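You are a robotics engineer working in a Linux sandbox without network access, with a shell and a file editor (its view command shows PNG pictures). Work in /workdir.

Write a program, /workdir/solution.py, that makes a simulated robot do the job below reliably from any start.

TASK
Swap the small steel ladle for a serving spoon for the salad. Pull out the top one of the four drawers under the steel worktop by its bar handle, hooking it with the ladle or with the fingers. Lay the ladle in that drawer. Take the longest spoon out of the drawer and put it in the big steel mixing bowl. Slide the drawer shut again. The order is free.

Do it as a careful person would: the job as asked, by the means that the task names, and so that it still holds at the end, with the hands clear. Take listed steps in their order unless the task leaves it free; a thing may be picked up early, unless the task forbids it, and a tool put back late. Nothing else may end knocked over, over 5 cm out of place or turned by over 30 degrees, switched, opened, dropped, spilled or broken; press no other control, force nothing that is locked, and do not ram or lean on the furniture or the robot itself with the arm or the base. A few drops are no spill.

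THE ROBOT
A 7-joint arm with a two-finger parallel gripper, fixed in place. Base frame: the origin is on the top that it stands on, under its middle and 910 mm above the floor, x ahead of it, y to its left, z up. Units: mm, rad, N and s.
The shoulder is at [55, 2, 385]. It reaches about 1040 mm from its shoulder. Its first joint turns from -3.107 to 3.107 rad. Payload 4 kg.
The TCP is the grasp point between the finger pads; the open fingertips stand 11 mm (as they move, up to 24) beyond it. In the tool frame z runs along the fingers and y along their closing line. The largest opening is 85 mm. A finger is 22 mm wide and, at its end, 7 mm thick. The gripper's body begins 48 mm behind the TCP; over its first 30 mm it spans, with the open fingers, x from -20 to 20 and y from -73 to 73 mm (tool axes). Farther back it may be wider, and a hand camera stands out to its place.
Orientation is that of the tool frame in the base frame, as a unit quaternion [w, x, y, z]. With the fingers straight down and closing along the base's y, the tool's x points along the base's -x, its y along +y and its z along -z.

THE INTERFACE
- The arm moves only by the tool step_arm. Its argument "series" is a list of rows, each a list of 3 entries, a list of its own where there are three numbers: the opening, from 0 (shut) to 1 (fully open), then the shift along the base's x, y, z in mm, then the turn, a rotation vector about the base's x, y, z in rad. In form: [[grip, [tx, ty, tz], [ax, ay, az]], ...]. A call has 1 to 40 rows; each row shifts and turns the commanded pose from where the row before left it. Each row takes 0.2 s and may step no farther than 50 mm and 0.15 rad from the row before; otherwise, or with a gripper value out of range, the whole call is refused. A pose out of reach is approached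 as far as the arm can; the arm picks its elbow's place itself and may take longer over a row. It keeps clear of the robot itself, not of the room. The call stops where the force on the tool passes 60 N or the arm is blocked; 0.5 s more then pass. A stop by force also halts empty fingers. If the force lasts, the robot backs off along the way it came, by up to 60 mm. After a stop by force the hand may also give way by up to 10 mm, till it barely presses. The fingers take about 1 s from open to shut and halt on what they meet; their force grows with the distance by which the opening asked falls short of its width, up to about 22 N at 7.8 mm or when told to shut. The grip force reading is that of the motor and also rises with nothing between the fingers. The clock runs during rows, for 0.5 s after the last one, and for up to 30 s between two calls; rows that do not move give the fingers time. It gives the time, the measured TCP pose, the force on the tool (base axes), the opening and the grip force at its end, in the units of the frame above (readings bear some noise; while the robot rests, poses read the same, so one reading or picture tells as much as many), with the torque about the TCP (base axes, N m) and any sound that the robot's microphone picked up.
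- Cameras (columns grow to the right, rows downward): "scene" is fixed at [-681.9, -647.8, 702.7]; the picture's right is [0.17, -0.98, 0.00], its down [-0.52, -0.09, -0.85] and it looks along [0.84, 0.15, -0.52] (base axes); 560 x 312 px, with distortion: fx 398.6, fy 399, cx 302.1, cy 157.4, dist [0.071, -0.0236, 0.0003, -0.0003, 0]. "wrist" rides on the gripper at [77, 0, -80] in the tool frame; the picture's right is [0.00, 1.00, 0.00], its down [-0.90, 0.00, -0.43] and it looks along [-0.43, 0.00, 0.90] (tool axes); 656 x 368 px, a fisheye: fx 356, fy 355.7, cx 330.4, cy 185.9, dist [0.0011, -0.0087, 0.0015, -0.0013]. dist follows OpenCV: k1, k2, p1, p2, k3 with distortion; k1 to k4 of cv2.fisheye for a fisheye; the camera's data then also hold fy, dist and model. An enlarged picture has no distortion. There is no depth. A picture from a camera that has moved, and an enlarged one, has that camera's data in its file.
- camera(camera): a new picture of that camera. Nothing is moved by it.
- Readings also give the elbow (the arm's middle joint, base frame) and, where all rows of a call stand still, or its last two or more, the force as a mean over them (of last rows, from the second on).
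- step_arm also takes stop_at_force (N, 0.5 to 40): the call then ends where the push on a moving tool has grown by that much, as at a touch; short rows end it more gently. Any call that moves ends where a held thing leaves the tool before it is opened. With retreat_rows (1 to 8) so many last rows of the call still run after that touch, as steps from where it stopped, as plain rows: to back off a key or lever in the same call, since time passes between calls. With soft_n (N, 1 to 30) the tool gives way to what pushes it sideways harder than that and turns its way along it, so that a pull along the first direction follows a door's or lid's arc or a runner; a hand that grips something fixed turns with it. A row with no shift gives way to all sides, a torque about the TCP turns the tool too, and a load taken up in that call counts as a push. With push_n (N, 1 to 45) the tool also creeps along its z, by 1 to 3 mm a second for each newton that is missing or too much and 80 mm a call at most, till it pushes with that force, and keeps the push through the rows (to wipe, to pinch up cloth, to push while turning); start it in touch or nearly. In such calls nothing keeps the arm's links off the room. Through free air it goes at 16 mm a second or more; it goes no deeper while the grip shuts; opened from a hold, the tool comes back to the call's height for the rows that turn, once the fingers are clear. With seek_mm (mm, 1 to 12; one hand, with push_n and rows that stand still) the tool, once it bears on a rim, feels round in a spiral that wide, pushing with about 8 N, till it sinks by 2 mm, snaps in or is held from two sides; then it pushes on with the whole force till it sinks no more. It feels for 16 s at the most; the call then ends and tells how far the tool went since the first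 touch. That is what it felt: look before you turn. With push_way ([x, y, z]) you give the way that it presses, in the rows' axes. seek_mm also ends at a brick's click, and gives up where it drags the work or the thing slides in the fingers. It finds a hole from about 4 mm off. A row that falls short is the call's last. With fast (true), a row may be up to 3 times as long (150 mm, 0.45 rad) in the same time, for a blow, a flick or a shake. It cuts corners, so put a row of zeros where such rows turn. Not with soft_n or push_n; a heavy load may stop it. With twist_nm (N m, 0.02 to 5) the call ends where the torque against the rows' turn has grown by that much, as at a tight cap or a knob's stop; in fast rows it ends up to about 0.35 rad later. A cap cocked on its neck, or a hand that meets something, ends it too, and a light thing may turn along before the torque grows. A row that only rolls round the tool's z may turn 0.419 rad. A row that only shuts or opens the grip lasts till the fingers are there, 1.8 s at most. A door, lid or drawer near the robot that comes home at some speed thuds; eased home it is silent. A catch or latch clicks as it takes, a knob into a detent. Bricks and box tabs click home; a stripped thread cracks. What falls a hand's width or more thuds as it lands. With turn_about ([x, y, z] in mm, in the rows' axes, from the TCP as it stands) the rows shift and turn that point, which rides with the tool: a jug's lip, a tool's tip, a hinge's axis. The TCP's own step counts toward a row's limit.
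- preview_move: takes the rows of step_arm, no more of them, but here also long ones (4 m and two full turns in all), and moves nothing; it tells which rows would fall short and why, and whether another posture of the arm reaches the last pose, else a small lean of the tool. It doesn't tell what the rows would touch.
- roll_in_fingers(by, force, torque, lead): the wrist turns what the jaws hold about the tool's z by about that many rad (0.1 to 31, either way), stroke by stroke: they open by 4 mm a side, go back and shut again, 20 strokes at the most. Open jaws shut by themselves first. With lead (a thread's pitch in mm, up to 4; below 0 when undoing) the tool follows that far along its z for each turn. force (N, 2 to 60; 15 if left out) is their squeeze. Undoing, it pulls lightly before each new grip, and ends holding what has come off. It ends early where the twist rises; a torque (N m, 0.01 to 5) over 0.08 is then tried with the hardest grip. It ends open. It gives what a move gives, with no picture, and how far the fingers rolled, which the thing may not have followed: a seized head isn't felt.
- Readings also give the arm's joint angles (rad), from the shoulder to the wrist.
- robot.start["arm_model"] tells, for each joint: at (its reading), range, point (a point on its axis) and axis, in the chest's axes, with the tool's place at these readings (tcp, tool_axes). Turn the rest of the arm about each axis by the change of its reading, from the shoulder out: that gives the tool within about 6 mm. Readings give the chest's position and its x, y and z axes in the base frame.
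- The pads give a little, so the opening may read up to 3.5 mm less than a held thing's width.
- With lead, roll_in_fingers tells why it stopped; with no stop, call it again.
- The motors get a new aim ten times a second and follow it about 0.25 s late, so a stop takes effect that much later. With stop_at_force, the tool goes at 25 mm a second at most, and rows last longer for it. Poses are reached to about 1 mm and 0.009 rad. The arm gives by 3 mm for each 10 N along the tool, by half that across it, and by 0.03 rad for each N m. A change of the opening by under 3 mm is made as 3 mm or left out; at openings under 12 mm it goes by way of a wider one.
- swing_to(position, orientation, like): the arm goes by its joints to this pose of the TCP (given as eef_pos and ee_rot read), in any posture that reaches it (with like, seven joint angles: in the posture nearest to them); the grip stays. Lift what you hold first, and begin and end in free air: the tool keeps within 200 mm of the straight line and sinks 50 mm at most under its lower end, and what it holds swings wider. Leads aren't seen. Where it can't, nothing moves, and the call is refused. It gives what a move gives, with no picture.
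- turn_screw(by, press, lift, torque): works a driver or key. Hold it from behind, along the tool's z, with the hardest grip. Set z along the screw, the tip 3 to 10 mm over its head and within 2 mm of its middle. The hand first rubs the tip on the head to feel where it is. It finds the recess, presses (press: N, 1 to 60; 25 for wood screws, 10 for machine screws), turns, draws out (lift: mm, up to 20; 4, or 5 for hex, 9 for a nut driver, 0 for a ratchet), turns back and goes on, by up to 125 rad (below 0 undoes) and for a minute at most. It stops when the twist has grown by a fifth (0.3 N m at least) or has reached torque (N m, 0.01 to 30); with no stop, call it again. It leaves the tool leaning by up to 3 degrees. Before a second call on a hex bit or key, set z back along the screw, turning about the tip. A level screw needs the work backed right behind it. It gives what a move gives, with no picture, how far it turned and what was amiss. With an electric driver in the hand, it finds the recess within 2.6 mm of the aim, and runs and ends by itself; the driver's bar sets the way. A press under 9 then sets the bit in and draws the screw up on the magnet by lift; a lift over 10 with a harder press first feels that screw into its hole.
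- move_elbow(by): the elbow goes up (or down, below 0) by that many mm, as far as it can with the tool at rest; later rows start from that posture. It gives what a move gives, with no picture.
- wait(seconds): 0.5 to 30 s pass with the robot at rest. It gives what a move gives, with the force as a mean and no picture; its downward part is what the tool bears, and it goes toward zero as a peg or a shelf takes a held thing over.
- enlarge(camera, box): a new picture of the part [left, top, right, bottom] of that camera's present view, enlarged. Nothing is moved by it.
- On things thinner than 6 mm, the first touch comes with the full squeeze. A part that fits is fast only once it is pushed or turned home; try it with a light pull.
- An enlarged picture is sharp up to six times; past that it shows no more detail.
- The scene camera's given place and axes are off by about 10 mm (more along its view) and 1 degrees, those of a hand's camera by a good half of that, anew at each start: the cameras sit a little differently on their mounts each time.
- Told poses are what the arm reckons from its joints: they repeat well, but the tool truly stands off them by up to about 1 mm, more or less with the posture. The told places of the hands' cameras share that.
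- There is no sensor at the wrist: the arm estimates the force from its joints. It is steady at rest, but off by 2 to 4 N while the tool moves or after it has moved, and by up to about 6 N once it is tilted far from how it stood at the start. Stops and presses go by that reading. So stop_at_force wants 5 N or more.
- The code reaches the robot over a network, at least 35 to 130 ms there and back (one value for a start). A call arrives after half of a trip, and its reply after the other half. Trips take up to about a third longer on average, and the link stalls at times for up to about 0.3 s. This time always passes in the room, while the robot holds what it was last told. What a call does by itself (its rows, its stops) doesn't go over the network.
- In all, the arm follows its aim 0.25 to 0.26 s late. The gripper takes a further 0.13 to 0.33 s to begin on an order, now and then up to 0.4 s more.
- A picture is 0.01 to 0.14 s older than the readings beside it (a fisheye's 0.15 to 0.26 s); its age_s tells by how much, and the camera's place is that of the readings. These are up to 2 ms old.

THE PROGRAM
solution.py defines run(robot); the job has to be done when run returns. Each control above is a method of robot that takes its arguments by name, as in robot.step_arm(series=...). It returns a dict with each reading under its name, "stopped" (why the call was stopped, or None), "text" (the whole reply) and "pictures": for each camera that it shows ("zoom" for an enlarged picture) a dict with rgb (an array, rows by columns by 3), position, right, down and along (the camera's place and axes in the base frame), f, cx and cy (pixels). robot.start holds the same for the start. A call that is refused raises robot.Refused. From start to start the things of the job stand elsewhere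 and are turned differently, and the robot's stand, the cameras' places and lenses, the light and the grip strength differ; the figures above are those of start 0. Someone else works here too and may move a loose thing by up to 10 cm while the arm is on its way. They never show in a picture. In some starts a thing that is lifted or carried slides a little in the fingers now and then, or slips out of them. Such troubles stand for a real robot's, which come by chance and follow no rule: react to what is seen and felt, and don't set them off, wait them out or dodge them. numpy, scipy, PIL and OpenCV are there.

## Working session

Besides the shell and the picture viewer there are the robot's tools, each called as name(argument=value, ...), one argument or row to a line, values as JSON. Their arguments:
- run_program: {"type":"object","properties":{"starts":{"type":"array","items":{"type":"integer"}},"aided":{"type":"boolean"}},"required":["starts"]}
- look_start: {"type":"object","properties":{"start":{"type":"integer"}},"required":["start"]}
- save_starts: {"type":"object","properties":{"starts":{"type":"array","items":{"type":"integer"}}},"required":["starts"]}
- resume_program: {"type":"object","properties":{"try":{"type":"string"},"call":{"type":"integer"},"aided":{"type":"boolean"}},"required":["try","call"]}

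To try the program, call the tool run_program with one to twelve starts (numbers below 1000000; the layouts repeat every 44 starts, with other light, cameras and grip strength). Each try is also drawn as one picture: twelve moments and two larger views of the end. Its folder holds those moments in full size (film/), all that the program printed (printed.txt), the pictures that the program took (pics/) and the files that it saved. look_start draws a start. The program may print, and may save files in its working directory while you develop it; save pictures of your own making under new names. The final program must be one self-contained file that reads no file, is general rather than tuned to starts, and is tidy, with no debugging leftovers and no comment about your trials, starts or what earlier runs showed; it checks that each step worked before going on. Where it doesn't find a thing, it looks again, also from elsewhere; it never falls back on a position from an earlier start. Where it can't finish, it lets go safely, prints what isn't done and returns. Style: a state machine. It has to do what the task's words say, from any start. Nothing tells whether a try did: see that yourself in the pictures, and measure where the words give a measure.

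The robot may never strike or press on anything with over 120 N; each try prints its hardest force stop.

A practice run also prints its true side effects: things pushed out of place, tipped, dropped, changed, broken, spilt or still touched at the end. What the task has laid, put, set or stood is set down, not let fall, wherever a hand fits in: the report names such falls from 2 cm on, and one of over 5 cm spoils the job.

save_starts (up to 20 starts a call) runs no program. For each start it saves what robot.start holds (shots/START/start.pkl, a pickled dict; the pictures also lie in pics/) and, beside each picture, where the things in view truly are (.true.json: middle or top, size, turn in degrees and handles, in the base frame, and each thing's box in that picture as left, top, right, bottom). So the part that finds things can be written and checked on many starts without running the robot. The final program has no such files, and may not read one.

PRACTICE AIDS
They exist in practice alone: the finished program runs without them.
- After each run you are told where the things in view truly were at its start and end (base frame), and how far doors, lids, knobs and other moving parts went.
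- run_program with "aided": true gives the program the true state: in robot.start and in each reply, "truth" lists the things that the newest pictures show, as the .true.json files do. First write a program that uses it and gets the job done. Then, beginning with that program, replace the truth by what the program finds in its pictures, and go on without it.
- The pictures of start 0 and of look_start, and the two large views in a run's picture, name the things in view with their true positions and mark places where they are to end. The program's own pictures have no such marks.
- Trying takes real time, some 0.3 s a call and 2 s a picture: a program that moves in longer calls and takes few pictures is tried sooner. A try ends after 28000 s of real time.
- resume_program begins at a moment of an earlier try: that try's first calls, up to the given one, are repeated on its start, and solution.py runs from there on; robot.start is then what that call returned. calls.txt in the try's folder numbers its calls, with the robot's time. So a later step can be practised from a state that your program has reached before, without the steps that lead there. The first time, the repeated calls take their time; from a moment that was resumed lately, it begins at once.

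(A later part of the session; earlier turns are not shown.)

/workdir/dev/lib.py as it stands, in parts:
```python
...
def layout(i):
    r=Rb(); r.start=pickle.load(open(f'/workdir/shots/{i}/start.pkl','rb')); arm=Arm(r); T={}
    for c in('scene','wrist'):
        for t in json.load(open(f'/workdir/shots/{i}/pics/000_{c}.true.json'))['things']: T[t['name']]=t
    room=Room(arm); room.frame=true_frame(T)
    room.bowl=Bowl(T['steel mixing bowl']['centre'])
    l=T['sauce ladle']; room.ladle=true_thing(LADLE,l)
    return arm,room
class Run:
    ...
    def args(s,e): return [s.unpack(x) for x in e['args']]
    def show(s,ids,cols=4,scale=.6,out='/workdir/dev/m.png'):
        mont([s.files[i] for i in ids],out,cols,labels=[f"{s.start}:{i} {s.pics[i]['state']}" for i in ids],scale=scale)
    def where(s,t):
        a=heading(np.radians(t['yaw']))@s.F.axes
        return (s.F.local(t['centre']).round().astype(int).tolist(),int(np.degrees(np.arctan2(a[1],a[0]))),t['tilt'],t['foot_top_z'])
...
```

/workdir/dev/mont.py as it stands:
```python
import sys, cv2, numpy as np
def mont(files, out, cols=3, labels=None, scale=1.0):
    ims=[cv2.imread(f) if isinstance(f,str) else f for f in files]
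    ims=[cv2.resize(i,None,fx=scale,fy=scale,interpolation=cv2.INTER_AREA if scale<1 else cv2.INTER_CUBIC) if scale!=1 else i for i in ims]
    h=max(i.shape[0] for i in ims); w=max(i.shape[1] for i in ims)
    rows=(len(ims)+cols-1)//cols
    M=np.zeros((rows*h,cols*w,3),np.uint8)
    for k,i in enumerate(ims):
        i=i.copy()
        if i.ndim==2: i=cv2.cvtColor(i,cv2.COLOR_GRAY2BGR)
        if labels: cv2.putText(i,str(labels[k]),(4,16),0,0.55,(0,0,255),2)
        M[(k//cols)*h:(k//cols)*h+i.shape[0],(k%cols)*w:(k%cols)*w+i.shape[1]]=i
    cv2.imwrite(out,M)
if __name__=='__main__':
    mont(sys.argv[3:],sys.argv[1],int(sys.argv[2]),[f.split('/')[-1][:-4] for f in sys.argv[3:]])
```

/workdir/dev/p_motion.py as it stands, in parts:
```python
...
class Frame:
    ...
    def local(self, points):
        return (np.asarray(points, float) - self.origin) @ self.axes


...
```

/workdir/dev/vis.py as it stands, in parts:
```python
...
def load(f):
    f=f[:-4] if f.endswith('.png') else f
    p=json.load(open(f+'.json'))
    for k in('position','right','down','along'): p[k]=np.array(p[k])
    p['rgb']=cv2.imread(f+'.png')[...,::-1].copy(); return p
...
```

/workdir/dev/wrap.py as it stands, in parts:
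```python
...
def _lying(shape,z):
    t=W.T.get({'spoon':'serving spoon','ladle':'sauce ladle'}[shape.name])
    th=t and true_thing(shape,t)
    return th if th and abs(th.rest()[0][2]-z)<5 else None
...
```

```bash
cd /workdir && export OMP_NUM_THREADS=1; cat > /tmp/a.py <<'E'
exec(open('/workdir/dev/lib.py').read())
R=Run('056_start644'); last=None
for i,p in enumerate(R.pics):
    t=p['T'].get('steel mixing bowl'); c=t and (t['centre'],t['yaw'],t['tilt'])
    if c!=last: print(i,p['call'],p['state'],c,p['caller']); last=c
R=Run('056_start645')
for k,e in enumerate(R.finds):
    if e['name'] in('find_pull',): print(k,e['state'],e['got'],e['true'],R.args(e)[1].local(R.F.origin).round(1))
E
timeout 100 python /tmp/a.py; grep -n shut_drawer runs/056_start645/spy.txt | grep -v "wait\|swing_to" | cut -c1-260 | head -60
```

```text
0 3 survey ([51.0, 571.0, 63.0], -89.0, 0) ['survey', 'f', 'run']
30 182 lay_ladle ([43.0, 570.0, 63.0], -87.0, 0) ['picture', 'look', '<genexpr>']
5 unlatch ('val', np.float64(4.0)) ('val', 0.0) [-2.  -2.7  0. ]
6 unlatch ('val', np.float64(115.0)) ('val', 107.5) [-2.  -2.7  0. ]
7 draw_out ('val', np.float64(458.0)) ('val', 454.9) [-2.  -2.7  0. ]
36 shut_drawer ('val', np.float64(457.0)) ('val', 454.4) [-2.  -2.7  0. ]
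37 shut_drawer ('val', np.float64(1.0)) ('val', 0.0) [-2.  -2.7  0. ]
38 shut_drawer ('val', np.float64(1.0)) ('val', 0.0) [-2.  -2.7  0. ]
39 shut_drawer ('val', np.float64(1.0)) ('val', 0.0) [-2.  -2.7  0. ]
40 shut_drawer ('val', np.float64(1.0)) ('val', 0.0) [-2.  -2.7  0. ]
41 shut_drawer ('val', np.float64(1.0)) ('val', 0.0) [-2.  -2.7  0. ]
42 shut_drawer ('val', np.float64(1.0)) ('val', 0.0) [-2.  -2.7  0. ]
43 shut_drawer ('val', np.float64(1.0)) ('val', -0.0) [-2.  -2.7  0. ]
221:221 shut_drawer enlarge {'camera': 'wrist', 'box': [144, 0, 512, 368]} pic 41
222:222 shut_drawer step_arm {'n': 1, 'd': [0, 0, 0], 'g': 0.0} -> t448.7 [624.2, -556.6, 129.4] F[2.3, 1.6, -1.4] o0.0 q[-0.78, 1.35, -0.01, 0.38, 0.02, 1.19, -0.28] ['mean force: [2.22, 1.66, -1.36]']
224:224 shut_drawer step_arm {'n': 5, 'd': [30.0, -1.0, -52.0], 'g': 0.0} -> t453.9 [546.6, -600.5, -69.9] F[2.5, -0.1, -2.2] o0.0 q[-1.06, 1.61, 0.02, 0.52, -0.64, 0.84, -0.13] ['mean force: [2.38, -0.14, -1.8]']
225:225 shut_drawer step_arm {'stop_at_force': 10, 'n': 11, 'd': [20.0, 1.0, -36.0], 'g': 0.0} -> t457.4 [567.2, -599.4, -107.0] F[1.7, -0.1, -1.2] o0.0 q[-1.03, 1.77, 0.05, 0.26, -0.62, 0.92, -0.22] ['mean force: [1.07, 0.65, -2.31]']
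226:226 shut_drawer step_arm {'n': 38, 'd': [6.0, 441.0, -5.0], 'g': 0.0} -> t465.6 [572.6, -159.0, -112.3] F[-1.1, -3.8, -4.6] o0.0 q[-1.06, 1.58, -0.61, 1.58, -0.69, 0.08, 0.26] ['mean force: [-0.83, -3.54, -4.64]']
227:227 shut_drawer step_arm {'stop_at_force': 25, 'n': 15, 'd': [0.0, 50.0, 0.0], 'g': 0.0} -> t468.9 [572.6, -140.2, -112.3] F[2.4, -2.4, -1.6] o0.0 q[-1.1, 1.64, -0.72, 1.66, -0.77, -0.11, 0.39] ['heard: click', "stopped in row 13: the force on the tool cha
228:228 shut_drawer step_arm {'n': 6, 'd': [-41.0, -42.0, 64.0], 'g': 0.0} -> t470.6 [531.5, -181.9, -48.5] F[1.9, -1.1, -2.7] o0.0 q[-1.19, 1.44, -0.65, 1.79, -0.79, 0.01, 0.37] ['mean force: [1.88, -1.02, -2.31]']
231:231 shut_drawer step_arm {'n': 1, 'd': [0, 0, 0], 'g': 1.0} -> t478.1 [635.9, -158.1, 128.5] F[2.0, 0.2, -0.5] o85.2 q[-0.3, 0.92, 0.02, 1.37, -0.11, 0.78, -0.89] ['mean force: [1.95, 0.16, -0.49]']
233:233 shut_drawer enlarge {'camera': 'wrist', 'box': [144, 0, 512, 368]} pic 42
234:234 shut_drawer step_arm {'n': 6, 'd': [-9.0, -4.0, 89.0], 'g': 1.0} -> t481.4 [627.8, -161.6, 218.7] F[2.8, 0.9, -2.0] o85.2 q[-0.3, 0.77, 0.03, 1.33, -0.11, 0.96, -0.89] ['mean force: [2.6, 0.55, -1.63]']
235:235 shut_drawer step_arm {'n': 5, 'd': [9.0, 4.0, -90.0], 'g': 1.0} -> t483.0 [636.4, -157.5, 128.3] F[1.3, 0.7, 0.1] o85.2 q[-0.28, 0.91, 0.03, 1.37, -0.12, 0.78, -0.89] ['mean force: [1.67, 0.88, -0.46]']
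237:237 shut_drawer enlarge {'camera': 'wrist', 'box': [144, 0, 512, 368]} pic 43
238:238 shut_drawer step_arm {'n': 1, 'd': [0, 0, 0], 'g': 0.0} -> t486.2 [636.4, -157.6, 128.3] F[1.3, 0.7, 0.0] o0.0 q[-0.28, 0.91, 0.03, 1.37, -0.12, 0.78, -0.89] ['mean force: [1.29, 0.71, -0.04]']
241:241 shut_drawer step_arm {'n': 5, 'd': [21.0, 25.0, -50.0], 'g': 0.0} -> t492.7 [561.7, -164.3, -82.1] F[0.7, 0.2, 1.3] o0.0 q[-0.67, 1.34, -0.06, 1.55, -1.18, 0.55, 0.28] ['mean force: [0.98, 0.09, 0.67]']
242:242 shut_drawer step_arm {'stop_at_force': 10, 'n': 10, 'd': [13.0, 16.0, -34.0], 'g': 0.0} -> t495.3 [575.4, -148.5, -115.6] F[1.3, -1.0, -0.5] o0.0 q[-0.65, 1.42, -0.09, 1.48, -1.21, 0.51, 0.28] ['mean force: [1.41, -1.13, -0.35]']
243:243 shut_drawer step_arm {'n': 8, 'd': [-2.0, -0.0, 3.0], 'g': 0.0} -> t497.4 [573.5, -148.8, -113.0] F[1.6, -2.7, -1.9] o0.0 q[-0.65, 1.41, -0.09, 1.49, -1.21, 0.51, 0.29] ['mean force: [1.66, -2.63, -1.91]']
244:244 shut_drawer step_arm {'stop_at_force': 33, 'n': 13, 'd': [0.0, 40.0, 0.0], 'g': 0.0} -> t500.6 [572.8, -140.7, -112.5] F[0.5, -27.7, 0.2] o0.0 q[-0.66, 1.4, -0.16, 1.56, -1.29, 0.38, 0.38] ['mean force: [0.46, -27.83, 0.16]']
245:245 shut_drawer step_arm {'n': 6, 'd': [-28.0, -44.0, 69.0], 'g': 0.0} -> t502.4 [545.2, -151.5, -43.2] F[0.9, -0.1, 0.0] o0.0 q[-0.7, 1.24, -0.09, 1.67, -1.18, 0.52, 0.3] ['mean force: [0.62, -0.31, -0.08]']
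246:246 shut_drawer step_arm {'n': 4, 'd': [-1.0, -33.0, -0.0], 'g': 0.0} -> t503.8 [544.0, -185.0, -44.2] F[1.6, -0.7, -1.6] o0.0 q[-0.72, 1.23, -0.07, 1.66, -1.18, 0.5, 0.3] ['mean force: [1.3, -0.41, -1.29]']
249:249 shut_drawer step_arm {'n': 1, 'd': [0, 0, 0], 'g': 1.0} -> t510.8 [636.8, -157.3, 128.4] F[1.9, 0.1, -1.8] o84.7 q[-0.29, 0.92, 0.01, 1.36, -0.1, 0.78, -0.9] ['mean force: [1.85, 0.11, -1.87]']
251:251 shut_drawer enlarge {'camera': 'wrist', 'box': [144, 0, 512, 368]} pic 44
252:252 shut_drawer step_arm {'n': 6, 'd': [-8.0, -3.0, 90.0], 'g': 1.0} -> t513.9 [627.6, -160.7, 218.6] F[2.3, 0.3, -3.0] o84.7 q[-0.3, 0.77, 0.03, 1.33, -0.1, 0.96, -0.9] ['mean force: [2.08, 0.71, -2.46]']
253:253 shut_drawer step_arm {'n': 5, 'd': [9.0, 4.0, -90.0], 'g': 1.0} -> t515.6 [636.3, -157.3, 127.9] F[1.9, 0.7, 0.0] o84.7 q[-0.29, 0.92, 0.03, 1.37, -0.12, 0.78, -0.89] ['mean force: [1.83, 0.69, -0.4]']
255:255 shut_drawer enlarge {'camera': 'wrist', 'box': [144, 0, 512, 368]} pic 45
256:256 shut_drawer step_arm {'n': 1, 'd': [0, 0, 0], 'g': 0.0} -> t519.0 [636.3, -157.3, 128.0] F[1.8, 0.7, 0.0] o0.0 q[-0.29, 0.92, 0.03, 1.37, -0.12, 0.78, -0.89] ['mean force: [1.78, 0.65, -0.04]']
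259:259 shut_drawer step_arm {'n': 5, 'd': [21.0, 25.0, -50.0], 'g': 0.0} -> t525.4 [561.4, -163.5, -81.5] F[0.7, -1.6, 0.5] o0.0 q[-0.67, 1.34, -0.06, 1.55, -1.18, 0.55, 0.28] ['mean force: [0.78, -1.03, -0.26]']
260:260 shut_drawer step_arm {'stop_at_force': 10, 'n': 11, 'd': [14.0, 16.0, -35.0], 'g': 0.0} -> t528.2 [574.8, -147.5, -116.7] F[2.3, 0.2, 0.7] o0.0 q[-0.65, 1.42, -0.09, 1.48, -1.2, 0.51, 0.29] ['mean force: [2.29, 0.05, 0.71]']
261:261 shut_drawer step_arm {'n': 8, 'd': [-1.0, -1.0, 4.0], 'g': 0.0} -> t530.4 [573.2, -149.2, -112.2] F[1.1, -0.6, -1.4] o0.0 q[-0.66, 1.41, -0.09, 1.49, -1.21, 0.51, 0.3] ['mean force: [0.95, -0.07, -1.4]']
262:262 shut_drawer step_arm {'stop_at_force': 40, 'n': 12, 'd': [0.0, 40.0, 0.0], 'g': 0.0} -> t533.3 [572.8, -140.8, -112.0] F[1.0, -27.7, 0.4] o0.0 q[-0.67, 1.4, -0.17, 1.56, -1.3, 0.37, 0.39] ['mean force: [1.08, -27.82, 0.34]']
263:263 shut_drawer step_arm {'n': 6, 'd': [-29.0, -44.0, 69.0], 'g': 0.0} -> t535.1 [544.3, -152.5, -43.2] F[2.3, 0.0, -2.3] o0.0 q[-0.71, 1.24, -0.1, 1.68, -1.19, 0.51, 0.32] ['mean force: [1.65, -0.14, -1.64]']
264:264 shut_drawer step_arm {'n': 4, 'd': [-0.0, -32.0, 0.0], 'g': 0.0} -> t536.5 [544.2, -184.7, -42.8] F[0.8, -0.6, 0.3] o0.0 q[-0.71, 1.23, -0.06, 1.66, -1.21, 0.51, 0.32] ['mean force: [0.82, -0.21, -0.92]']
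267:267 shut_drawer step_arm {'n': 1, 'd': [0, 0, 0], 'g': 1.0} -> t543.7 [636.0, -157.5, 128.3] F[3.2, 0.4, -1.0] o85.2 q[-0.28, 0.92, 0.04, 1.37, -0.13, 0.78, -0.88] ['mean force: [3.19, 0.4, -1.01]']
269:269 shut_drawer enlarge {'camera': 'wrist', 'box': [144, 0, 512, 368]} pic 46
270:270 shut_drawer step_arm {'n': 6, 'd': [-9.0, -3.0, 90.0], 'g': 1.0} -> t546.9 [627.1, -161.0, 218.9] F[1.0, 0.0, -1.6] o85.2 q[-0.3, 0.77, 0.03, 1.34, -0.1, 0.96, -0.9] ['mean force: [1.01, 0.11, -1.62]']
271:271 shut_drawer step_arm {'n': 5, 'd': [9.0, 4.0, -90.0], 'g': 1.0} -> t548.6 [636.7, -157.0, 127.9] F[0.9, 0.0, -2.9] o85.2 q[-0.29, 0.91, 0.03, 1.37, -0.12, 0.77, -0.88] ['mean force: [1.57, 0.37, -2.15]']
273:273 shut_drawer enlarge {'camera': 'wrist', 'box': [144, 0, 512, 368]} pic 47
274:274 shut_drawer step_arm {'n': 1, 'd': [0, 0, 0], 'g': 0.0} -> t552.0 [636.6, -157.0, 127.9] F[0.9, 0.0, -2.9] o0.0 q[-0.29, 0.91, 0.03, 1.37, -0.12, 0.77, -0.88] ['mean force: [0.88, 0.0, -2.89]']
277:277 shut_drawer step_arm {'n': 5, 'd': [22.0, 25.0, -50.0], 'g': 0.0} -> t558.5 [561.7, -163.9, -82.1] F[0.3, -1.3, -1.5] o0.0 q[-0.68, 1.34, -0.07, 1.55, -1.18, 0.54, 0.29] ['mean force: [0.69, -1.04, -1.33]']
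278:278 shut_drawer step_arm {'stop_at_force': 10, 'n': 10, 'd': [13.0, 16.0, -34.0], 'g': 0.0} -> t561.0 [575.2, -147.6, -115.8] F[1.3, -0.2, -0.7] o0.0 q[-0.65, 1.42, -0.08, 1.48, -1.2, 0.51, 0.28] ['mean force: [1.15, -0.43, -0.59]']
279:279 shut_drawer step_arm {'n': 8, 'd': [-2.0, -1.0, 3.0], 'g': 0.0} -> t563.2 [573.8, -149.3, -112.4] F[2.0, 0.1, -1.6] o0.0 q[-0.65, 1.41, -0.09, 1.49, -1.2, 0.51, 0.3] ['mean force: [2.01, 0.16, -1.56]']
280:280 shut_drawer step_arm {'stop_at_force': 40, 'n': 13, 'd': [0.0, 40.0, 0.0], 'g': 0.0} -> t566.4 [573.7, -140.7, -112.2] F[2.7, -26.9, -0.5] o0.0 q[-0.66, 1.4, -0.16, 1.56, -1.29, 0.38, 0.39] ['mean force: [2.64, -27.0, -0.47]']
281:281 shut_drawer step_arm {'n': 6, 'd': [-28.0, -43.0, 69.0], 'g': 0.0} -> t568.1 [546.1, -153.0, -43.2] F[2.0, 1.1, -1.3] o0.0 q[-0.7, 1.24, -0.1, 1.67, -1.19, 0.51, 0.31] ['mean force: [1.72, 0.72, -0.94]']
282:282 shut_drawer step_arm {'n': 4, 'd': [-1.0, -31.0, 0.0], 'g': 0.0} -> t569.5 [544.8, -183.9, -42.6] F[1.3, 0.6, -1.0] o0.0 q[-0.71, 1.23, -0.07, 1.66, -1.18, 0.49, 0.3] ['mean force: [1.34, 0.34, -1.03]']
285:285 shut_drawer step_arm {'n': 1, 'd': [0, 0, 0], 'g': 1.0} -> t576.6 [636.4, -157.3, 128.0] F[1.6, 0.0, -1.1] o85.2 q[-0.28, 0.91, 0.03, 1.37, -0.12, 0.77, -0.88] ['mean force: [1.8, -0.04, -1.34]']
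287:287 shut_drawer enlarge {'camera': 'wrist', 'box': [144, 0, 512, 368]} pic 48
```

```bash
cd /workdir; grep take_ladle runs/056_start620/spy.txt | grep -v "wait" | cut -c1-330 | sed -n 8,45p; cat /tmp/ms0.txt /tmp/ms1.txt | grep -c . ; grep FAIL /tmp/ms?.txt; tail -n 3 /tmp/mc?.txt
```

```text
137 take_ladle step_arm {'n': 1, 'd': [0, 0, 0], 'g': 0.42} -> t289.5 [581.1, -593.5, 245.4] F[3.2, 0.0, 0.0] o35.5 q[-0.84, 0.96, 0.03, 0.98, -0.04, 0.69, 0.02] ['mean force: [3.25, -0.01, 0.05]']
138 take_ladle swing_to {'position': [581.32, -619.82, 131.29], 'orientation': [0.12, 0.92, -0.25, 0.29], 'like': [-0.94, 1.12, 0.0, 1.08, -0.49, 0.37, 0.82]} -> t292.6 [580.8, -620.2, 130.7] F[1.6, -0.2, 0.8] o35.5 q[-0.95, 1.13, -0.02, 1.08, -0.48, 0.37, 0.82] []
139 take_ladle step_arm {'n': 1, 'd': [0, 0, 0], 'g': 0.42} -> t293.4 [581.1, -620.1, 131.2] F[1.6, -0.2, 0.7] o35.5 q[-0.95, 1.13, -0.02, 1.08, -0.48, 0.37, 0.82] ['mean force: [1.61, -0.17, 0.73]']
140 take_ladle step_arm {'n': 5, 'd': [33.0, -24.0, -56.0], 'g': 0.42} -> t294.9 [616.3, -645.5, 81.0] F[1.6, -0.3, 5.9] o35.5 q[-0.91, 1.3, 0.04, 0.82, -0.47, 0.43, 0.75] ['mean force: [2.08, -0.42, 5.4]']
141 take_ladle step_arm {'n': 3, 'd': [-2.0, 1.0, -6.0], 'g': 0.42} -> t296.0 [612.7, -643.0, 68.2] F[2.1, 0.0, -0.8] o35.5 q[-0.9, 1.32, 0.04, 0.83, -0.47, 0.42, 0.74] ['mean force: [1.89, -0.04, -0.99]']
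142 take_ladle step_arm {'n': 6, 'd': [-42.0, 32.0, 73.0], 'g': 0.42} -> t297.8 [570.6, -611.5, 141.4] F[2.8, 0.0, -1.3] o35.5 q[-0.95, 1.08, -0.02, 1.14, -0.46, 0.35, 0.8] ['mean force: [2.55, 0.23, -0.92]']
143 take_ladle swing_to {'position': [200.08, -568.56, 209.88], 'orientation': [0.04, 0.95, -0.28, 0.15], 'like': [-1.46, 0.71, 0.0, 1.54, -0.37, 0.72, 1.14]} -> t300.1 [199.9, -568.3, 210.3] F[2.4, 0.1, 0.6] o35.5 q[-1.47, 0.71, -0.02, 1.54, -0.36, 0.71, 1.13] []
144 take_ladle step_arm {'n': 1, 'd': [0, 0, 0], 'g': 1.0} -> t301.6 [200.1, -568.2, 210.0] F[2.4, 0.0, 0.6] o85.1 q[-1.47, 0.72, -0.02, 1.54, -0.36, 0.71, 1.13] ['mean force: [2.36, 0.07, 0.63]']
146 take_ladle enlarge {'camera': 'wrist', 'box': [144, 0, 512, 368]} pic 29
147 take_ladle swing_to {'position': [278.15, -660.56, 210.75], 'orientation': [0.05, 0.93, -0.33, 0.15], 'like': [-1.35, 0.92, -0.01, 1.09, -0.25, 0.9, 0.8]} -> t304.8 [278.6, -660.0, 210.6] F[1.2, 1.2, -1.0] o85.1 q[-1.35, 0.92, -0.01, 1.09, -0.26, 0.9, 0.8] []
148 take_ladle swing_to {'position': [362.11, -716.21, 209.88], 'orientation': [0.06, 0.91, -0.39, 0.14], 'like': [-1.22, 1.13, 0.0, 0.64, -0.14, 1.09, 0.47]} -> t306.8 [362.3, -716.4, 209.9] F[1.0, 1.0, -0.6] o85.1 q[-1.22, 1.13, 0.01, 0.62, -0.16, 1.1, 0.48] []
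150 take_ladle enlarge {'camera': 'wrist', 'box': [144, 0, 512, 368]} pic 30
151 take_ladle swing_to {'position': [560.7, -613.94, 244.35], 'orientation': [0.06, 0.89, -0.37, 0.25], 'like': [-0.95, 0.98, 0.0, 0.94, -0.24, 0.74, 0.3]} -> t310.6 [561.0, -612.9, 244.1] F[0.6, -0.7, -1.2] o85.1 q[-0.96, 0.98, -0.03, 0.94, -0.21, 0.74, 0.28] []
153 take_ladle enlarge {'camera': 'wrist', 'box': [144, 0, 512, 368]} pic 31
154 take_ladle step_arm {'n': 3, 'd': [33.0, 4.0, -0.0], 'g': 1.0} -> t321.7 [593.3, -609.7, 243.7] F[1.2, 0.4, -1.0] o85.1 q[-0.92, 1.03, -0.02, 0.83, -0.2, 0.79, 0.26] ['mean force: [1.78, 0.01, -0.92]']
156 take_ladle enlarge {'camera': 'wrist', 'box': [144, 0, 512, 368]} pic 32
157 take_ladle swing_to {'position': [383.13, -628.89, 223.44], 'orientation': [0.06, 0.93, -0.32, 0.19], 'like': [-1.19, 0.87, -0.01, 1.18, -0.29, 0.76, 0.7]} -> t334.1 [382.6, -628.8, 223.0] F[1.4, 0.4, 0.2] o85.1 q[-1.19, 0.87, -0.01, 1.19, -0.28, 0.75, 0.7] []
158 take_ladle swing_to {'position': [200.08, -568.56, 209.88], 'orientation': [0.04, 0.95, -0.28, 0.15], 'like': [-1.46, 0.71, 0.0, 1.54, -0.37, 0.72, 1.14]} -> t336.1 [199.5, -568.6, 210.4] F[0.9, 0.2, 0.0] o85.1 q[-1.46, 0.71, -0.01, 1.54, -0.37, 0.71, 1.14] []
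160 take_ladle enlarge {'camera': 'wrist', 'box': [144, 0, 512, 368]} pic 33
161 take_ladle swing_to {'position': [278.52, -660.87, 211.06], 'orientation': [0.05, 0.93, -0.33, 0.15], 'like': [-1.34, 0.92, -0.0, 1.09, -0.26, 0.9, 0.8]} -> t339.5 [279.3, -660.9, 210.7] F[1.5, 1.5, -1.0] o85.1 q[-1.34, 0.92, -0.0, 1.09, -0.26, 0.9, 0.8] []
162 take_ladle swing_to {'position': [362.11, -716.21, 209.88], 'orientation': [0.06, 0.91, -0.39, 0.14], 'like': [-1.22, 1.13, 0.0, 0.64, -0.14, 1.09, 0.47]} -> t341.4 [362.6, -715.5, 209.7] F[0.6, 0.7, -0.6] o85.1 q[-1.22, 1.13, 0.03, 0.64, -0.18, 1.09, 0.49] []
164 take_ladle enlarge {'camera': 'wrist', 'box': [144, 0, 512, 368]} pic 34
165 take_ladle swing_to {'position': [419.23, -519.21, 351.02], 'orientation': [0.06, 0.91, -0.38, 0.14], 'like': [-0.99, 0.6, 0.01, 1.25, -0.09, 0.99, 0.24]} -> t356.7 [419.0, -519.2, 350.9] F[2.2, 0.8, -0.3] o85.1 q[-0.99, 0.6, 0.02, 1.25, -0.1, 0.99, 0.26] []
166 take_ladle swing_to {'position': [364.24, -290.89, 399.88], 'orientation': [0.06, 0.92, -0.37, 0.15], 'like': [-0.76, 0.07, 0.0, 1.86, 0.0, 0.9, -0.0]} -> t359.0 [364.9, -290.7, 400.3] F[1.9, -0.2, -0.3] o85.1 q[-0.76, 0.07, 0.0, 1.86, -0.01, 0.9, 0.01] []
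168 take_ladle enlarge {'camera': 'wrist', 'box': [144, 0, 512, 368]} pic 35
169 take_ladle swing_to {'position': [476.98, -404.61, 407.44], 'orientation': [0.08, 0.91, -0.37, 0.19], 'like': [-0.77, 0.37, 0.0, 1.47, -0.0, 0.88, 0.0]} -> t362.1 [477.2, -404.5, 406.9] F[1.1, 1.1, -0.9] o85.1 q[-0.75, 0.38, 0.03, 1.47, -0.02, 0.89, 0.01] []
170 take_ladle swing_to {'position': [577.24, -505.71, 382.63], 'orientation': [0.1, 0.9, -0.37, 0.23], 'like': [-0.77, 0.68, 0.0, 1.09, 0.0, 0.86, -0.0]} -> t363.8 [577.1, -505.8, 381.7] F[1.5, 0.0, -0.5] o85.1 q[-0.78, 0.68, 0.01, 1.09, -0.01, 0.87, 0.01] []
172 take_ladle enlarge {'camera': 'wrist', 'box': [144, 0, 512, 368]} pic 36
173 take_ladle swing_to {'position': [606.81, -604.05, 246.02], 'orientation': [0.06, 0.82, -0.51, 0.24], 'like': [-0.84, 1.04, 0.0, 0.79, -0.02, 0.82, -0.27]} -> t373.8 [606.6, -604.2, 245.5] F[2.0, -0.1, -0.1] o85.1 q[-0.84, 1.04, 0.02, 0.78, -0.04, 0.83, -0.26] []
175 take_ladle enlarge {'camera': 'wrist', 'box': [144, 0, 512, 368]} pic 37
176 take_ladle step_arm {'n': 1, 'd': [0, 0, 0], 'g': 1.0} -> t385.3 [606.7, -603.7, 246.0] F[2.0, -0.1, -0.5] o85.1 q[-0.84, 1.04, 0.02, 0.78, -0.04, 0.82, -0.26] ['mean force: [1.98, -0.09, -0.44]']
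177 take_ladle swing_to {'position': [604.32, -612.63, 127.54], 'orientation': [0.06, 0.9, -0.41, 0.14], 'like': [-0.84, 1.41, 0.0, 0.26, 0.0, 1.17, 0.0]} -> t387.4 [604.8, -612.4, 127.1] F[1.5, 1.0, 0.7] o85.1 q[-0.84, 1.41, 0.0, 0.26, 0.0, 1.18, 0.0] []
178 take_ladle step_arm {'n': 4, 'd': [-0.0, -0.0, -30.0], 'g': 1.0} -> t388.7 [603.2, -612.8, 97.3] F[2.0, 0.7, 0.1] o85.1 q[-0.85, 1.43, -0.0, 0.3, -0.0, 1.11, 0.0] ['mean force: [2.03, 0.37, -0.23]']
179 take_ladle step_arm {'stop_at_force': 6, 'n': 12, 'd': [1.0, 0.0, -50.0], 'g': 1.0} -> t391.7 [604.5, -612.5, 47.8] F[1.6, 0.2, -0.6] o85.1 q[-0.85, 1.51, 0.0, 0.27, -0.01, 1.06, 0.0] ['mean force: [1.65, 0.19, -0.64]']
180 take_ladle step_arm {'n': 1, 'd': [0, 0, 0], 'g': 0.0} -> t393.7 [605.4, -612.8, 48.3] F[1.4, 0.4, 0.6] o55.2 q[-0.84, 1.53, 0.0, 0.22, -0.0, 1.09, 0.0] ['mean force: [1.36, 0.48, 0.28]']
181 take_ladle step_arm {'stop_at_force': 12, 'n': 20, 'd': [-46.0, 52.0, 0.0], 'g': 0.0} -> t398.2 [558.6, -560.7, 48.3] F[1.5, 0.6, 0.3] o55.2 q[-0.85, 1.25, -0.0, 0.91, 0.0, 0.69, -0.0] ['mean force: [1.74, 0.48, 0.34]']
182 take_ladle step_arm {'n': 1, 'd': [0, 0, 0], 'g': 1.0} -> t399.6 [558.0, -560.9, 48.3] F[2.1, 1.3, -0.3] o85.1 q[-0.85, 1.24, -0.01, 0.92, 0.0, 0.67, 0.0] ['mean force: [1.98, 1.19, -0.15]']
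183 take_ladle step_arm {'n': 3, 'd': [0.0, 0.0, 21.0], 'g': 1.0} -> t400.7 [557.7, -560.7, 69.4] F[1.7, 0.4, -0.6] o85.1 q[-0.85, 1.21, -0.01, 0.93, 0.0, 0.7, 0.0] ['mean force: [1.69, 0.33, -0.21]']
43
(4, 4) ok [(100, 30)] r end/head [1058.  897.] head-out 169 roll 0.6 bowl 445 grasps 0 3
```

```bash
cd /workdir && export OMP_NUM_THREADS=1; sed -n 138,183p runs/056_start644/spy.txt | grep -v "wait" | cut -c1-330; cat > /tmp/a.py <<'E'
exec(open('/workdir/dev/lib.py').read())
R=Run('056_start644')
for i in range(22,32):
    p=R.pics[i]; print(i,p['call'],p['state'],[ (n,R.where(p['T'][n])) for n in('sauce ladle','serving spoon','steel mixing bowl')], [t['name'] for t in json.load(open(R.files[i].replace('.png','.true.json')))['things']] if os.path.exists(R.files[i].replace('.png','.true.json')) else '')
R.show(range(24,32),4,.7)
E
timeout 100 python /tmp/a.py
```

```text
138 take_ladle camera {'camera': 'wrist'} pic 26
139 take_ladle step_arm {'n': 6, 'd': [10.0, -56.0, 70.0], 'g': 0.24} -> t254.6 [-14.9, 847.4, 99.1] F[-0.2, -0.1, 0.8] o20.4 q[1.63, 1.25, -0.0, 0.94, -0.27, 0.29, 1.57] ['mean force: [0.24, -0.32, 0.44]']
140 take_ladle step_arm {'n': 3, 'd': [0.0, 0.0, 31.0], 'g': 0.24} -> t256.0 [-15.1, 847.7, 130.3] F[-1.5, -2.3, 0.7] o20.4 q[1.63, 1.2, 0.01, 0.94, -0.26, 0.33, 1.55] ['mean force: [-0.82, -1.48, 0.68]']
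141 take_ladle swing_to {'position': [258.89, 683.29, 161.57], 'orientation': [-0.08, 0.3, 0.93, 0.19], 'like': [1.21, 0.95, 0.0, 1.26, -0.34, 0.58, 1.56]} -> t258.0 [259.0, 682.9, 161.0] F[-1.8, -0.7, -0.6] o20.4 q[1.2, 0.95, -0.02, 1.25, -0.32, 0.58, 1.56] []
142 take_ladle swing_to {'position': [374.07, 447.74, 209.88], 'orientation': [-0.14, 0.5, 0.85, 0.08], 'like': [0.79, 0.7, 0.0, 1.57, -0.42, 0.83, 1.57]} -> t259.8 [373.8, 447.2, 209.7] F[-0.8, -0.3, 0.2] o20.4 q[0.78, 0.7, -0.0, 1.57, -0.42, 0.83, 1.58] []
143 take_ladle step_arm {'n': 1, 'd': [0, 0, 0], 'g': 1.0} -> t261.7 [374.0, 447.6, 209.8] F[0.2, 0.3, -0.3] o85.2 q[0.78, 0.7, -0.0, 1.57, -0.42, 0.83, 1.57] ['mean force: [-0.15, 0.19, -0.33]']
145 take_ladle enlarge {'camera': 'wrist', 'box': [144, 0, 512, 368]} pic 27
146 take_ladle swing_to {'position': [397.76, 577.24, 213.71], 'orientation': [-0.15, 0.46, 0.87, 0.08], 'like': [0.9, 0.95, -0.0, 1.02, -0.36, 1.1, 1.42]} -> t265.2 [398.1, 577.5, 212.9] F[-1.6, -0.3, 0.7] o85.2 q[0.89, 0.96, -0.01, 1.01, -0.35, 1.11, 1.42] []
147 take_ladle swing_to {'position': [378.6, 671.7, 209.88], 'orientation': [-0.14, 0.43, 0.89, 0.07], 'like': [1.01, 1.2, 0.0, 0.47, -0.3, 1.37, 1.27]} -> t267.5 [378.1, 672.0, 210.1] F[-1.5, -0.3, -0.3] o85.2 q[1.0, 1.21, 0.01, 0.46, -0.31, 1.38, 1.27] []
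149 take_ladle enlarge {'camera': 'wrist', 'box': [144, 0, 512, 368]} pic 28
150 take_ladle swing_to {'position': [80.58, 816.01, 243.17], 'orientation': [-0.23, 0.35, 0.9, 0.13], 'like': [1.4, 1.2, 0.0, 0.46, -0.44, 1.16, 1.11]} -> t272.1 [82.9, 815.9, 243.5] F[0.1, -2.0, -2.6] o85.2 q[1.39, 1.21, -0.03, 0.45, -0.41, 1.16, 1.11] []
152 take_ladle enlarge {'camera': 'wrist', 'box': [144, 0, 512, 368]} pic 29
153 take_ladle step_arm {'n': 1, 'd': [0, 0, 0], 'g': 0.42} -> t279.3 [80.3, 816.1, 243.2] F[-0.2, -1.0, -0.9] o35.5 q[1.39, 1.2, -0.03, 0.45, -0.4, 1.16, 1.1] ['mean force: [-0.03, -1.92, -2.38]']
154 take_ladle swing_to {'position': [33.34, 836.27, 176.43], 'orientation': [-0.17, 0.23, 0.93, 0.23], 'like': [1.51, 1.17, -0.02, 0.76, -0.35, 0.71, 1.34]} -> t281.5 [32.7, 836.8, 177.0] F[-0.7, -1.6, -0.4] o36.0 q[1.51, 1.18, -0.03, 0.75, -0.32, 0.71, 1.32] []
155 take_ladle swing_to {'position': [-13.19, 823.64, 130.39], 'orientation': [-0.09, 0.09, 0.94, 0.32], 'like': [1.63, 1.14, 0.0, 1.08, -0.29, 0.26, 1.58]} -> t283.6 [-13.3, 823.9, 130.9] F[0.4, -0.7, 0.2] o35.5 q[1.62, 1.14, -0.03, 1.07, -0.2, 0.26, 1.51] []
156 take_ladle step_arm {'n': 1, 'd': [0, 0, 0], 'g': 0.42} -> t284.3 [-13.1, 824.0, 130.8] F[0.4, -0.6, 0.2] o35.5 q[1.62, 1.14, -0.03, 1.07, -0.2, 0.26, 1.51] ['mean force: [0.4, -0.66, 0.2]']
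157 take_ladle step_arm {'n': 5, 'd': [-8.0, 43.0, -55.0], 'g': 0.42} -> t285.9 [-21.4, 866.0, 74.8] F[-0.8, -1.6, 1.0] o35.5 q[1.64, 1.34, -0.0, 0.79, -0.19, 0.35, 1.48] ['mean force: [-0.63, -1.48, 0.73]']
158 take_ladle step_arm {'stop_at_force': 8.0, 'n': 14, 'd': [-6.0, 35.0, -42.0], 'g': 0.42} -> t289.2 [-27.2, 901.4, 33.5] F[-0.7, -0.9, 0.2] o35.5 q[1.65, 1.55, 0.04, 0.4, -0.18, 0.52, 1.42] ['mean force: [-0.44, -0.83, 0.07]']
159 take_ladle step_arm {'n': 1, 'd': [0, 0, 0], 'g': 0.32} -> t290.4 [-27.1, 901.4, 33.5] F[-0.7, -0.9, 0.2] o26.8 q[1.65, 1.55, 0.04, 0.4, -0.18, 0.52, 1.42] ['mean force: [-0.69, -0.88, 0.18]']
160 take_ladle step_arm {'stop_at_force': 8.0, 'n': 3, 'd': [-0.0, 1.0, -3.0], 'g': 0.32} -> t291.5 [-27.6, 902.6, 31.0] F[-1.3, -0.6, 0.2] o26.8 q[1.65, 1.57, 0.04, 0.38, -0.18, 0.52, 1.42] ['mean force: [-1.12, -0.62, 0.28]']
161 take_ladle step_arm {'n': 1, 'd': [0, 0, 0], 'g': 0.24} -> t292.6 [-27.6, 902.6, 30.9] F[-1.1, -0.7, 0.2] o19.6 q[1.65, 1.57, 0.04, 0.38, -0.18, 0.52, 1.42] ['mean force: [-1.15, -0.64, 0.17]']
162 take_ladle step_arm {'stop_at_force': 8.0, 'n': 3, 'd': [0.0, 1.0, -2.0], 'g': 0.24} -> t293.8 [-27.0, 904.3, 29.4] F[0.8, -0.9, 2.3] o19.6 q[1.65, 1.58, 0.04, 0.35, -0.18, 0.54, 1.41] ['mean force: [0.6, -0.97, 2.3]']
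163 take_ladle step_arm {'n': 1, 'd': [0, 0, 0], 'g': 0.0} -> t295.1 [-26.9, 904.3, 29.3] F[-0.1, -0.4, 1.2] o3.6 q[1.65, 1.58, 0.03, 0.35, -0.18, 0.54, 1.43] ['mean force: [0.07, -0.75, 1.6]']
164 take_ladle step_arm {'n': 7, 'd': [-1.0, -0.0, 35.0], 'g': 0.0} -> t297.1 [-27.7, 904.3, 64.3] F[-0.9, -1.9, -0.4] o3.6 q[1.65, 1.5, 0.04, 0.43, -0.17, 0.54, 1.41] ['mean force: [-0.93, -2.17, -0.14]']
165 take_ladle step_arm {'n': 5, 'd': [0.0, -0.0, 46.0], 'g': 0.0} -> t298.6 [-27.7, 904.2, 110.1] F[0.5, -2.4, -1.8] o3.6 q[1.65, 1.42, 0.03, 0.47, -0.16, 0.58, 1.4] ['mean force: [-0.05, -2.05, -0.84]']
166 lay_ladle step_arm {'n': 6, 'd': [0.0, 0.0, 160.0], 'g': 0.0} -> t301.2 [-27.9, 903.8, 270.5] F[-0.4, -2.9, -1.0] o3.6 q[1.66, 1.25, 0.09, 0.35, -0.18, 0.87, 1.36] ['mean force: [-0.81, -2.56, -0.27]']
167 lay_ladle swing_to {'position': [86.42, 817.86, 238.8], 'orientation': [-0.15, 0.6, 0.77, 0.14], 'like': [1.52, 1.15, 0.07, 0.53, -0.18, 1.06, 0.38]} -> t305.6 [86.3, 817.9, 238.9] F[-0.1, -1.2, -1.3] o3.6 q[1.52, 1.15, 0.08, 0.53, -0.19, 1.06, 0.38] []
168 lay_ladle swing_to {'position': [167.65, 706.47, 227.37], 'orientation': [-0.09, 0.93, 0.34, -0.02], 'like': [1.38, 1.06, 0.04, 0.71, -0.18, 1.26, -0.6]} -> t309.1 [167.6, 706.0, 226.0] F[-0.5, -0.3, -2.3] o3.6 q[1.37, 1.06, 0.04, 0.71, -0.18, 1.25, -0.61] []
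169 lay_ladle swing_to {'position': [215.69, 582.28, 237.9], 'orientation': [0.06, 0.97, -0.2, -0.09], 'like': [1.23, 0.96, 0.02, 0.89, -0.18, 1.45, -1.59]} -> t312.7 [216.0, 582.3, 238.1] F[-1.2, -0.4, -1.3] o3.6 q[1.24, 0.96, 0.04, 0.88, -0.19, 1.46, -1.58] []
170 lay_ladle swing_to {'position': [233.6, 457.38, 270.0], 'orientation': [0.23, 0.71, -0.67, -0.03], 'like': [1.09, 0.86, 0.0, 1.07, -0.18, 1.64, -2.57]} -> t316.2 [233.3, 457.2, 270.5] F[-0.5, 1.0, -1.2] o3.6 q[1.1, 0.86, 0.02, 1.08, -0.2, 1.64, -2.56] []
171 lay_ladle step_arm {'n': 6, 'd': [0.0, 0.0, -140.0], 'g': 0.0} -> t318.0 [234.3, 457.5, 130.1] F[-0.1, 0.9, -2.6] o4.0 q[1.1, 1.04, 0.03, 1.18, -0.22, 1.36, -2.5] ['mean force: [0.04, 0.57, -2.71]']
172 lay_ladle step_arm {'n': 11, 'd': [-1.0, -0.0, -214.0], 'g': 0.0} -> t320.7 [233.1, 457.0, -84.2] F[-2.1, -0.1, -2.0] o3.6 q[1.1, 1.44, 0.03, 1.02, -0.23, 1.12, -2.45] ['mean force: [-1.59, -0.19, -2.42]']
173 lay_ladle step_arm {'stop_at_force': 8.0, 'n': 9, 'd': [0.0, 0.0, -34.0], 'g': 0.0} -> t323.1 [234.0, 458.1, -117.7] F[-1.5, 2.3, -0.9] o3.6 q[1.1, 1.52, 0.03, 0.95, -0.24, 1.11, -2.45] ['mean force: [-1.94, 1.84, -1.16]']
174 lay_ladle step_arm {'n': 1, 'd': [0, 0, 0], 'g': 0.42} -> t324.4 [234.1, 458.2, -118.3] F[-2.4, 0.9, -0.8] o36.0 q[1.1, 1.52, 0.03, 0.95, -0.24, 1.11, -2.45] ['mean force: [-2.22, 1.79, -0.8]']
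175 lay_ladle step_arm {'n': 7, 'd': [39.0, 31.0, 98.0], 'g': 0.42} -> t326.4 [273.7, 489.3, -20.4] F[-2.2, -0.9, -1.7] o36.0 q[1.07, 1.41, 0.05, 0.84, -0.23, 1.34, -2.47] ['mean force: [-2.02, -0.59, -1.17]']
176 lay_ladle swing_to {'position': [283.11, 494.51, 10.76], 'orientation': [0.14, 0.96, -0.18, -0.17], 'like': [1.04, 1.33, 0.04, 0.92, -0.26, 1.3, -1.26]} -> t330.9 [283.0, 494.6, 10.7] F[-2.1, 1.1, -1.9] o36.0 q[1.03, 1.33, 0.03, 0.92, -0.26, 1.3, -1.26] []
177 lay_ladle swing_to {'position': [290.14, 498.48, 41.77], 'orientation': [-0.02, 0.9, 0.37, -0.21], 'like': [1.0, 1.24, 0.03, 1.0, -0.3, 1.25, -0.06]} -> t335.1 [290.4, 498.5, 41.7] F[-2.6, 0.1, -0.6] o36.0 q[0.99, 1.24, 0.0, 1.0, -0.27, 1.25, -0.08] []
178 lay_ladle swing_to {'position': [296.58, 500.19, 72.88], 'orientation': [-0.15, 0.55, 0.81, -0.14], 'like': [0.97, 1.16, 0.01, 1.09, -0.34, 1.21, 1.15]} -> t339.2 [296.9, 500.3, 73.3] F[-2.6, -0.5, -0.8] o36.0 q[0.95, 1.16, -0.03, 1.08, -0.3, 1.21, 1.13] []
179 lay_ladle swing_to {'position': [302.29, 499.65, 103.79], 'orientation': [-0.21, 0.03, 0.98, 0.0], 'like': [0.93, 1.08, 0.0, 1.17, -0.37, 1.16, 2.35]} -> t343.4 [303.0, 499.5, 104.4] F[-2.4, -0.1, -1.0] o36.0 q[0.9, 1.08, -0.06, 1.17, -0.32, 1.15, 2.32] []
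180 lay_ladle step_arm {'n': 1, 'd': [0, 0, 0], 'g': 1.0} -> t344.9 [302.6, 499.7, 104.2] F[-2.2, 0.2, -1.0] o84.8 q[0.9, 1.08, -0.06, 1.17, -0.32, 1.15, 2.32] ['mean force: [-2.27, 0.16, -0.92]']
182 lay_ladle enlarge {'camera': 'wrist', 'box': [144, 0, 512, 368]} pic 30
183 shut_drawer swing_to {'position': [462.25, 549.83, 102.54], 'orientation': [-0.11, 0.54, 0.83, 0.02], 'like': [0.83, 1.2, -0.03, 0.8, -0.22, 1.15, 1.25]} -> t351.5 [462.3, 550.1, 101.8] F[-0.7, -0.9, -0.3] o84.8 q[0.83, 1.21, -0.01, 0.79, -0.24, 1.16, 1.26] []
22 117 put_spoon [('sauce ladle', ([298, 144, 30], -106, 0, [0.0, 59.0])), ('serving spoon', ([-32, 177, 85], -89, 38, [-8.0, 177.0])), ('steel mixing bowl', ([-29, 117, 63], -179, 0, [0.0, 125.0]))] 
23 120 take_ladle [('sauce ladle', ([298, 144, 30], -106, 0, [0.0, 59.0])), ('serving spoon', ([-32, 177, 85], -89, 38, [-8.0, 177.0])), ('steel mixing bowl', ([-29, 117, 63], -179, 0, [0.0, 125.0]))] 
24 123 take_ladle [('sauce ladle', ([298, 144, 30], -106, 0, [0.0, 59.0])), ('serving spoon', ([-32, 177, 85], -89, 38, [-8.0, 177.0])), ('steel mixing bowl', ([-29, 117, 63], -179, 0, [0.0, 125.0]))] 
25 126 take_ladle [('sauce ladle', ([298, 144, 30], -106, 0, [0.0, 59.0])), ('serving spoon', ([-32, 177, 85], -89, 38, [-8.0, 177.0])), ('steel mixing bowl', ([-29, 117, 63], -179, 0, [0.0, 125.0]))] 
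26 138 take_ladle [('sauce ladle', ([298, 144, 30], -106, 0, [0.0, 59.0])), ('serving spoon', ([-32, 177, 85], -89, 38, [-8.0, 177.0])), ('steel mixing bowl', ([-29, 117, 63], -179, 0, [0.0, 125.0]))] 
27 145 take_ladle [('sauce ladle', ([298, 144, 30], -106, 0, [0.0, 59.0])), ('serving spoon', ([-32, 177, 85], -89, 38, [-8.0, 177.0])), ('steel mixing bowl', ([-29, 117, 63], -179, 0, [0.0, 125.0]))] 
28 149 take_ladle [('sauce ladle', ([298, 144, 30], -106, 0, [0.0, 59.0])), ('serving spoon', ([-32, 177, 85], -89, 38, [-8.0, 177.0])), ('steel mixing bowl', ([-29, 117, 63], -179, 0, [0.0, 125.0]))] 
29 152 take_ladle [('sauce ladle', ([298, 144, 30], -106, 0, [0.0, 59.0])), ('serving spoon', ([-32, 177, 85], -89, 38, [-8.0, 177.0])), ('steel mixing bowl', ([-29, 117, 63], -179, 0, [0.0, 125.0]))] 
30 182 lay_ladle [('sauce ladle', ([-92, -45, -125], 4, 56, [-167.0, -83.0])), ('serving spoon', ([-32, 177, 85], -89, 38, [-8.0, 177.0])), ('steel mixing bowl', ([-30, 125, 63], -177, 0, [0.0, 125.0]))] 
31 186 shut_drawer [('sauce ladle', ([-92, -45, -125], 4, 56, [-167.0, -83.0])), ('serving spoon', ([-32, 177, 85], -89, 38, [-8.0, 177.0])), ('steel mixing bowl', ([-30, 125, 63], -177, 0, [0.0, 125.0]))] 
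```

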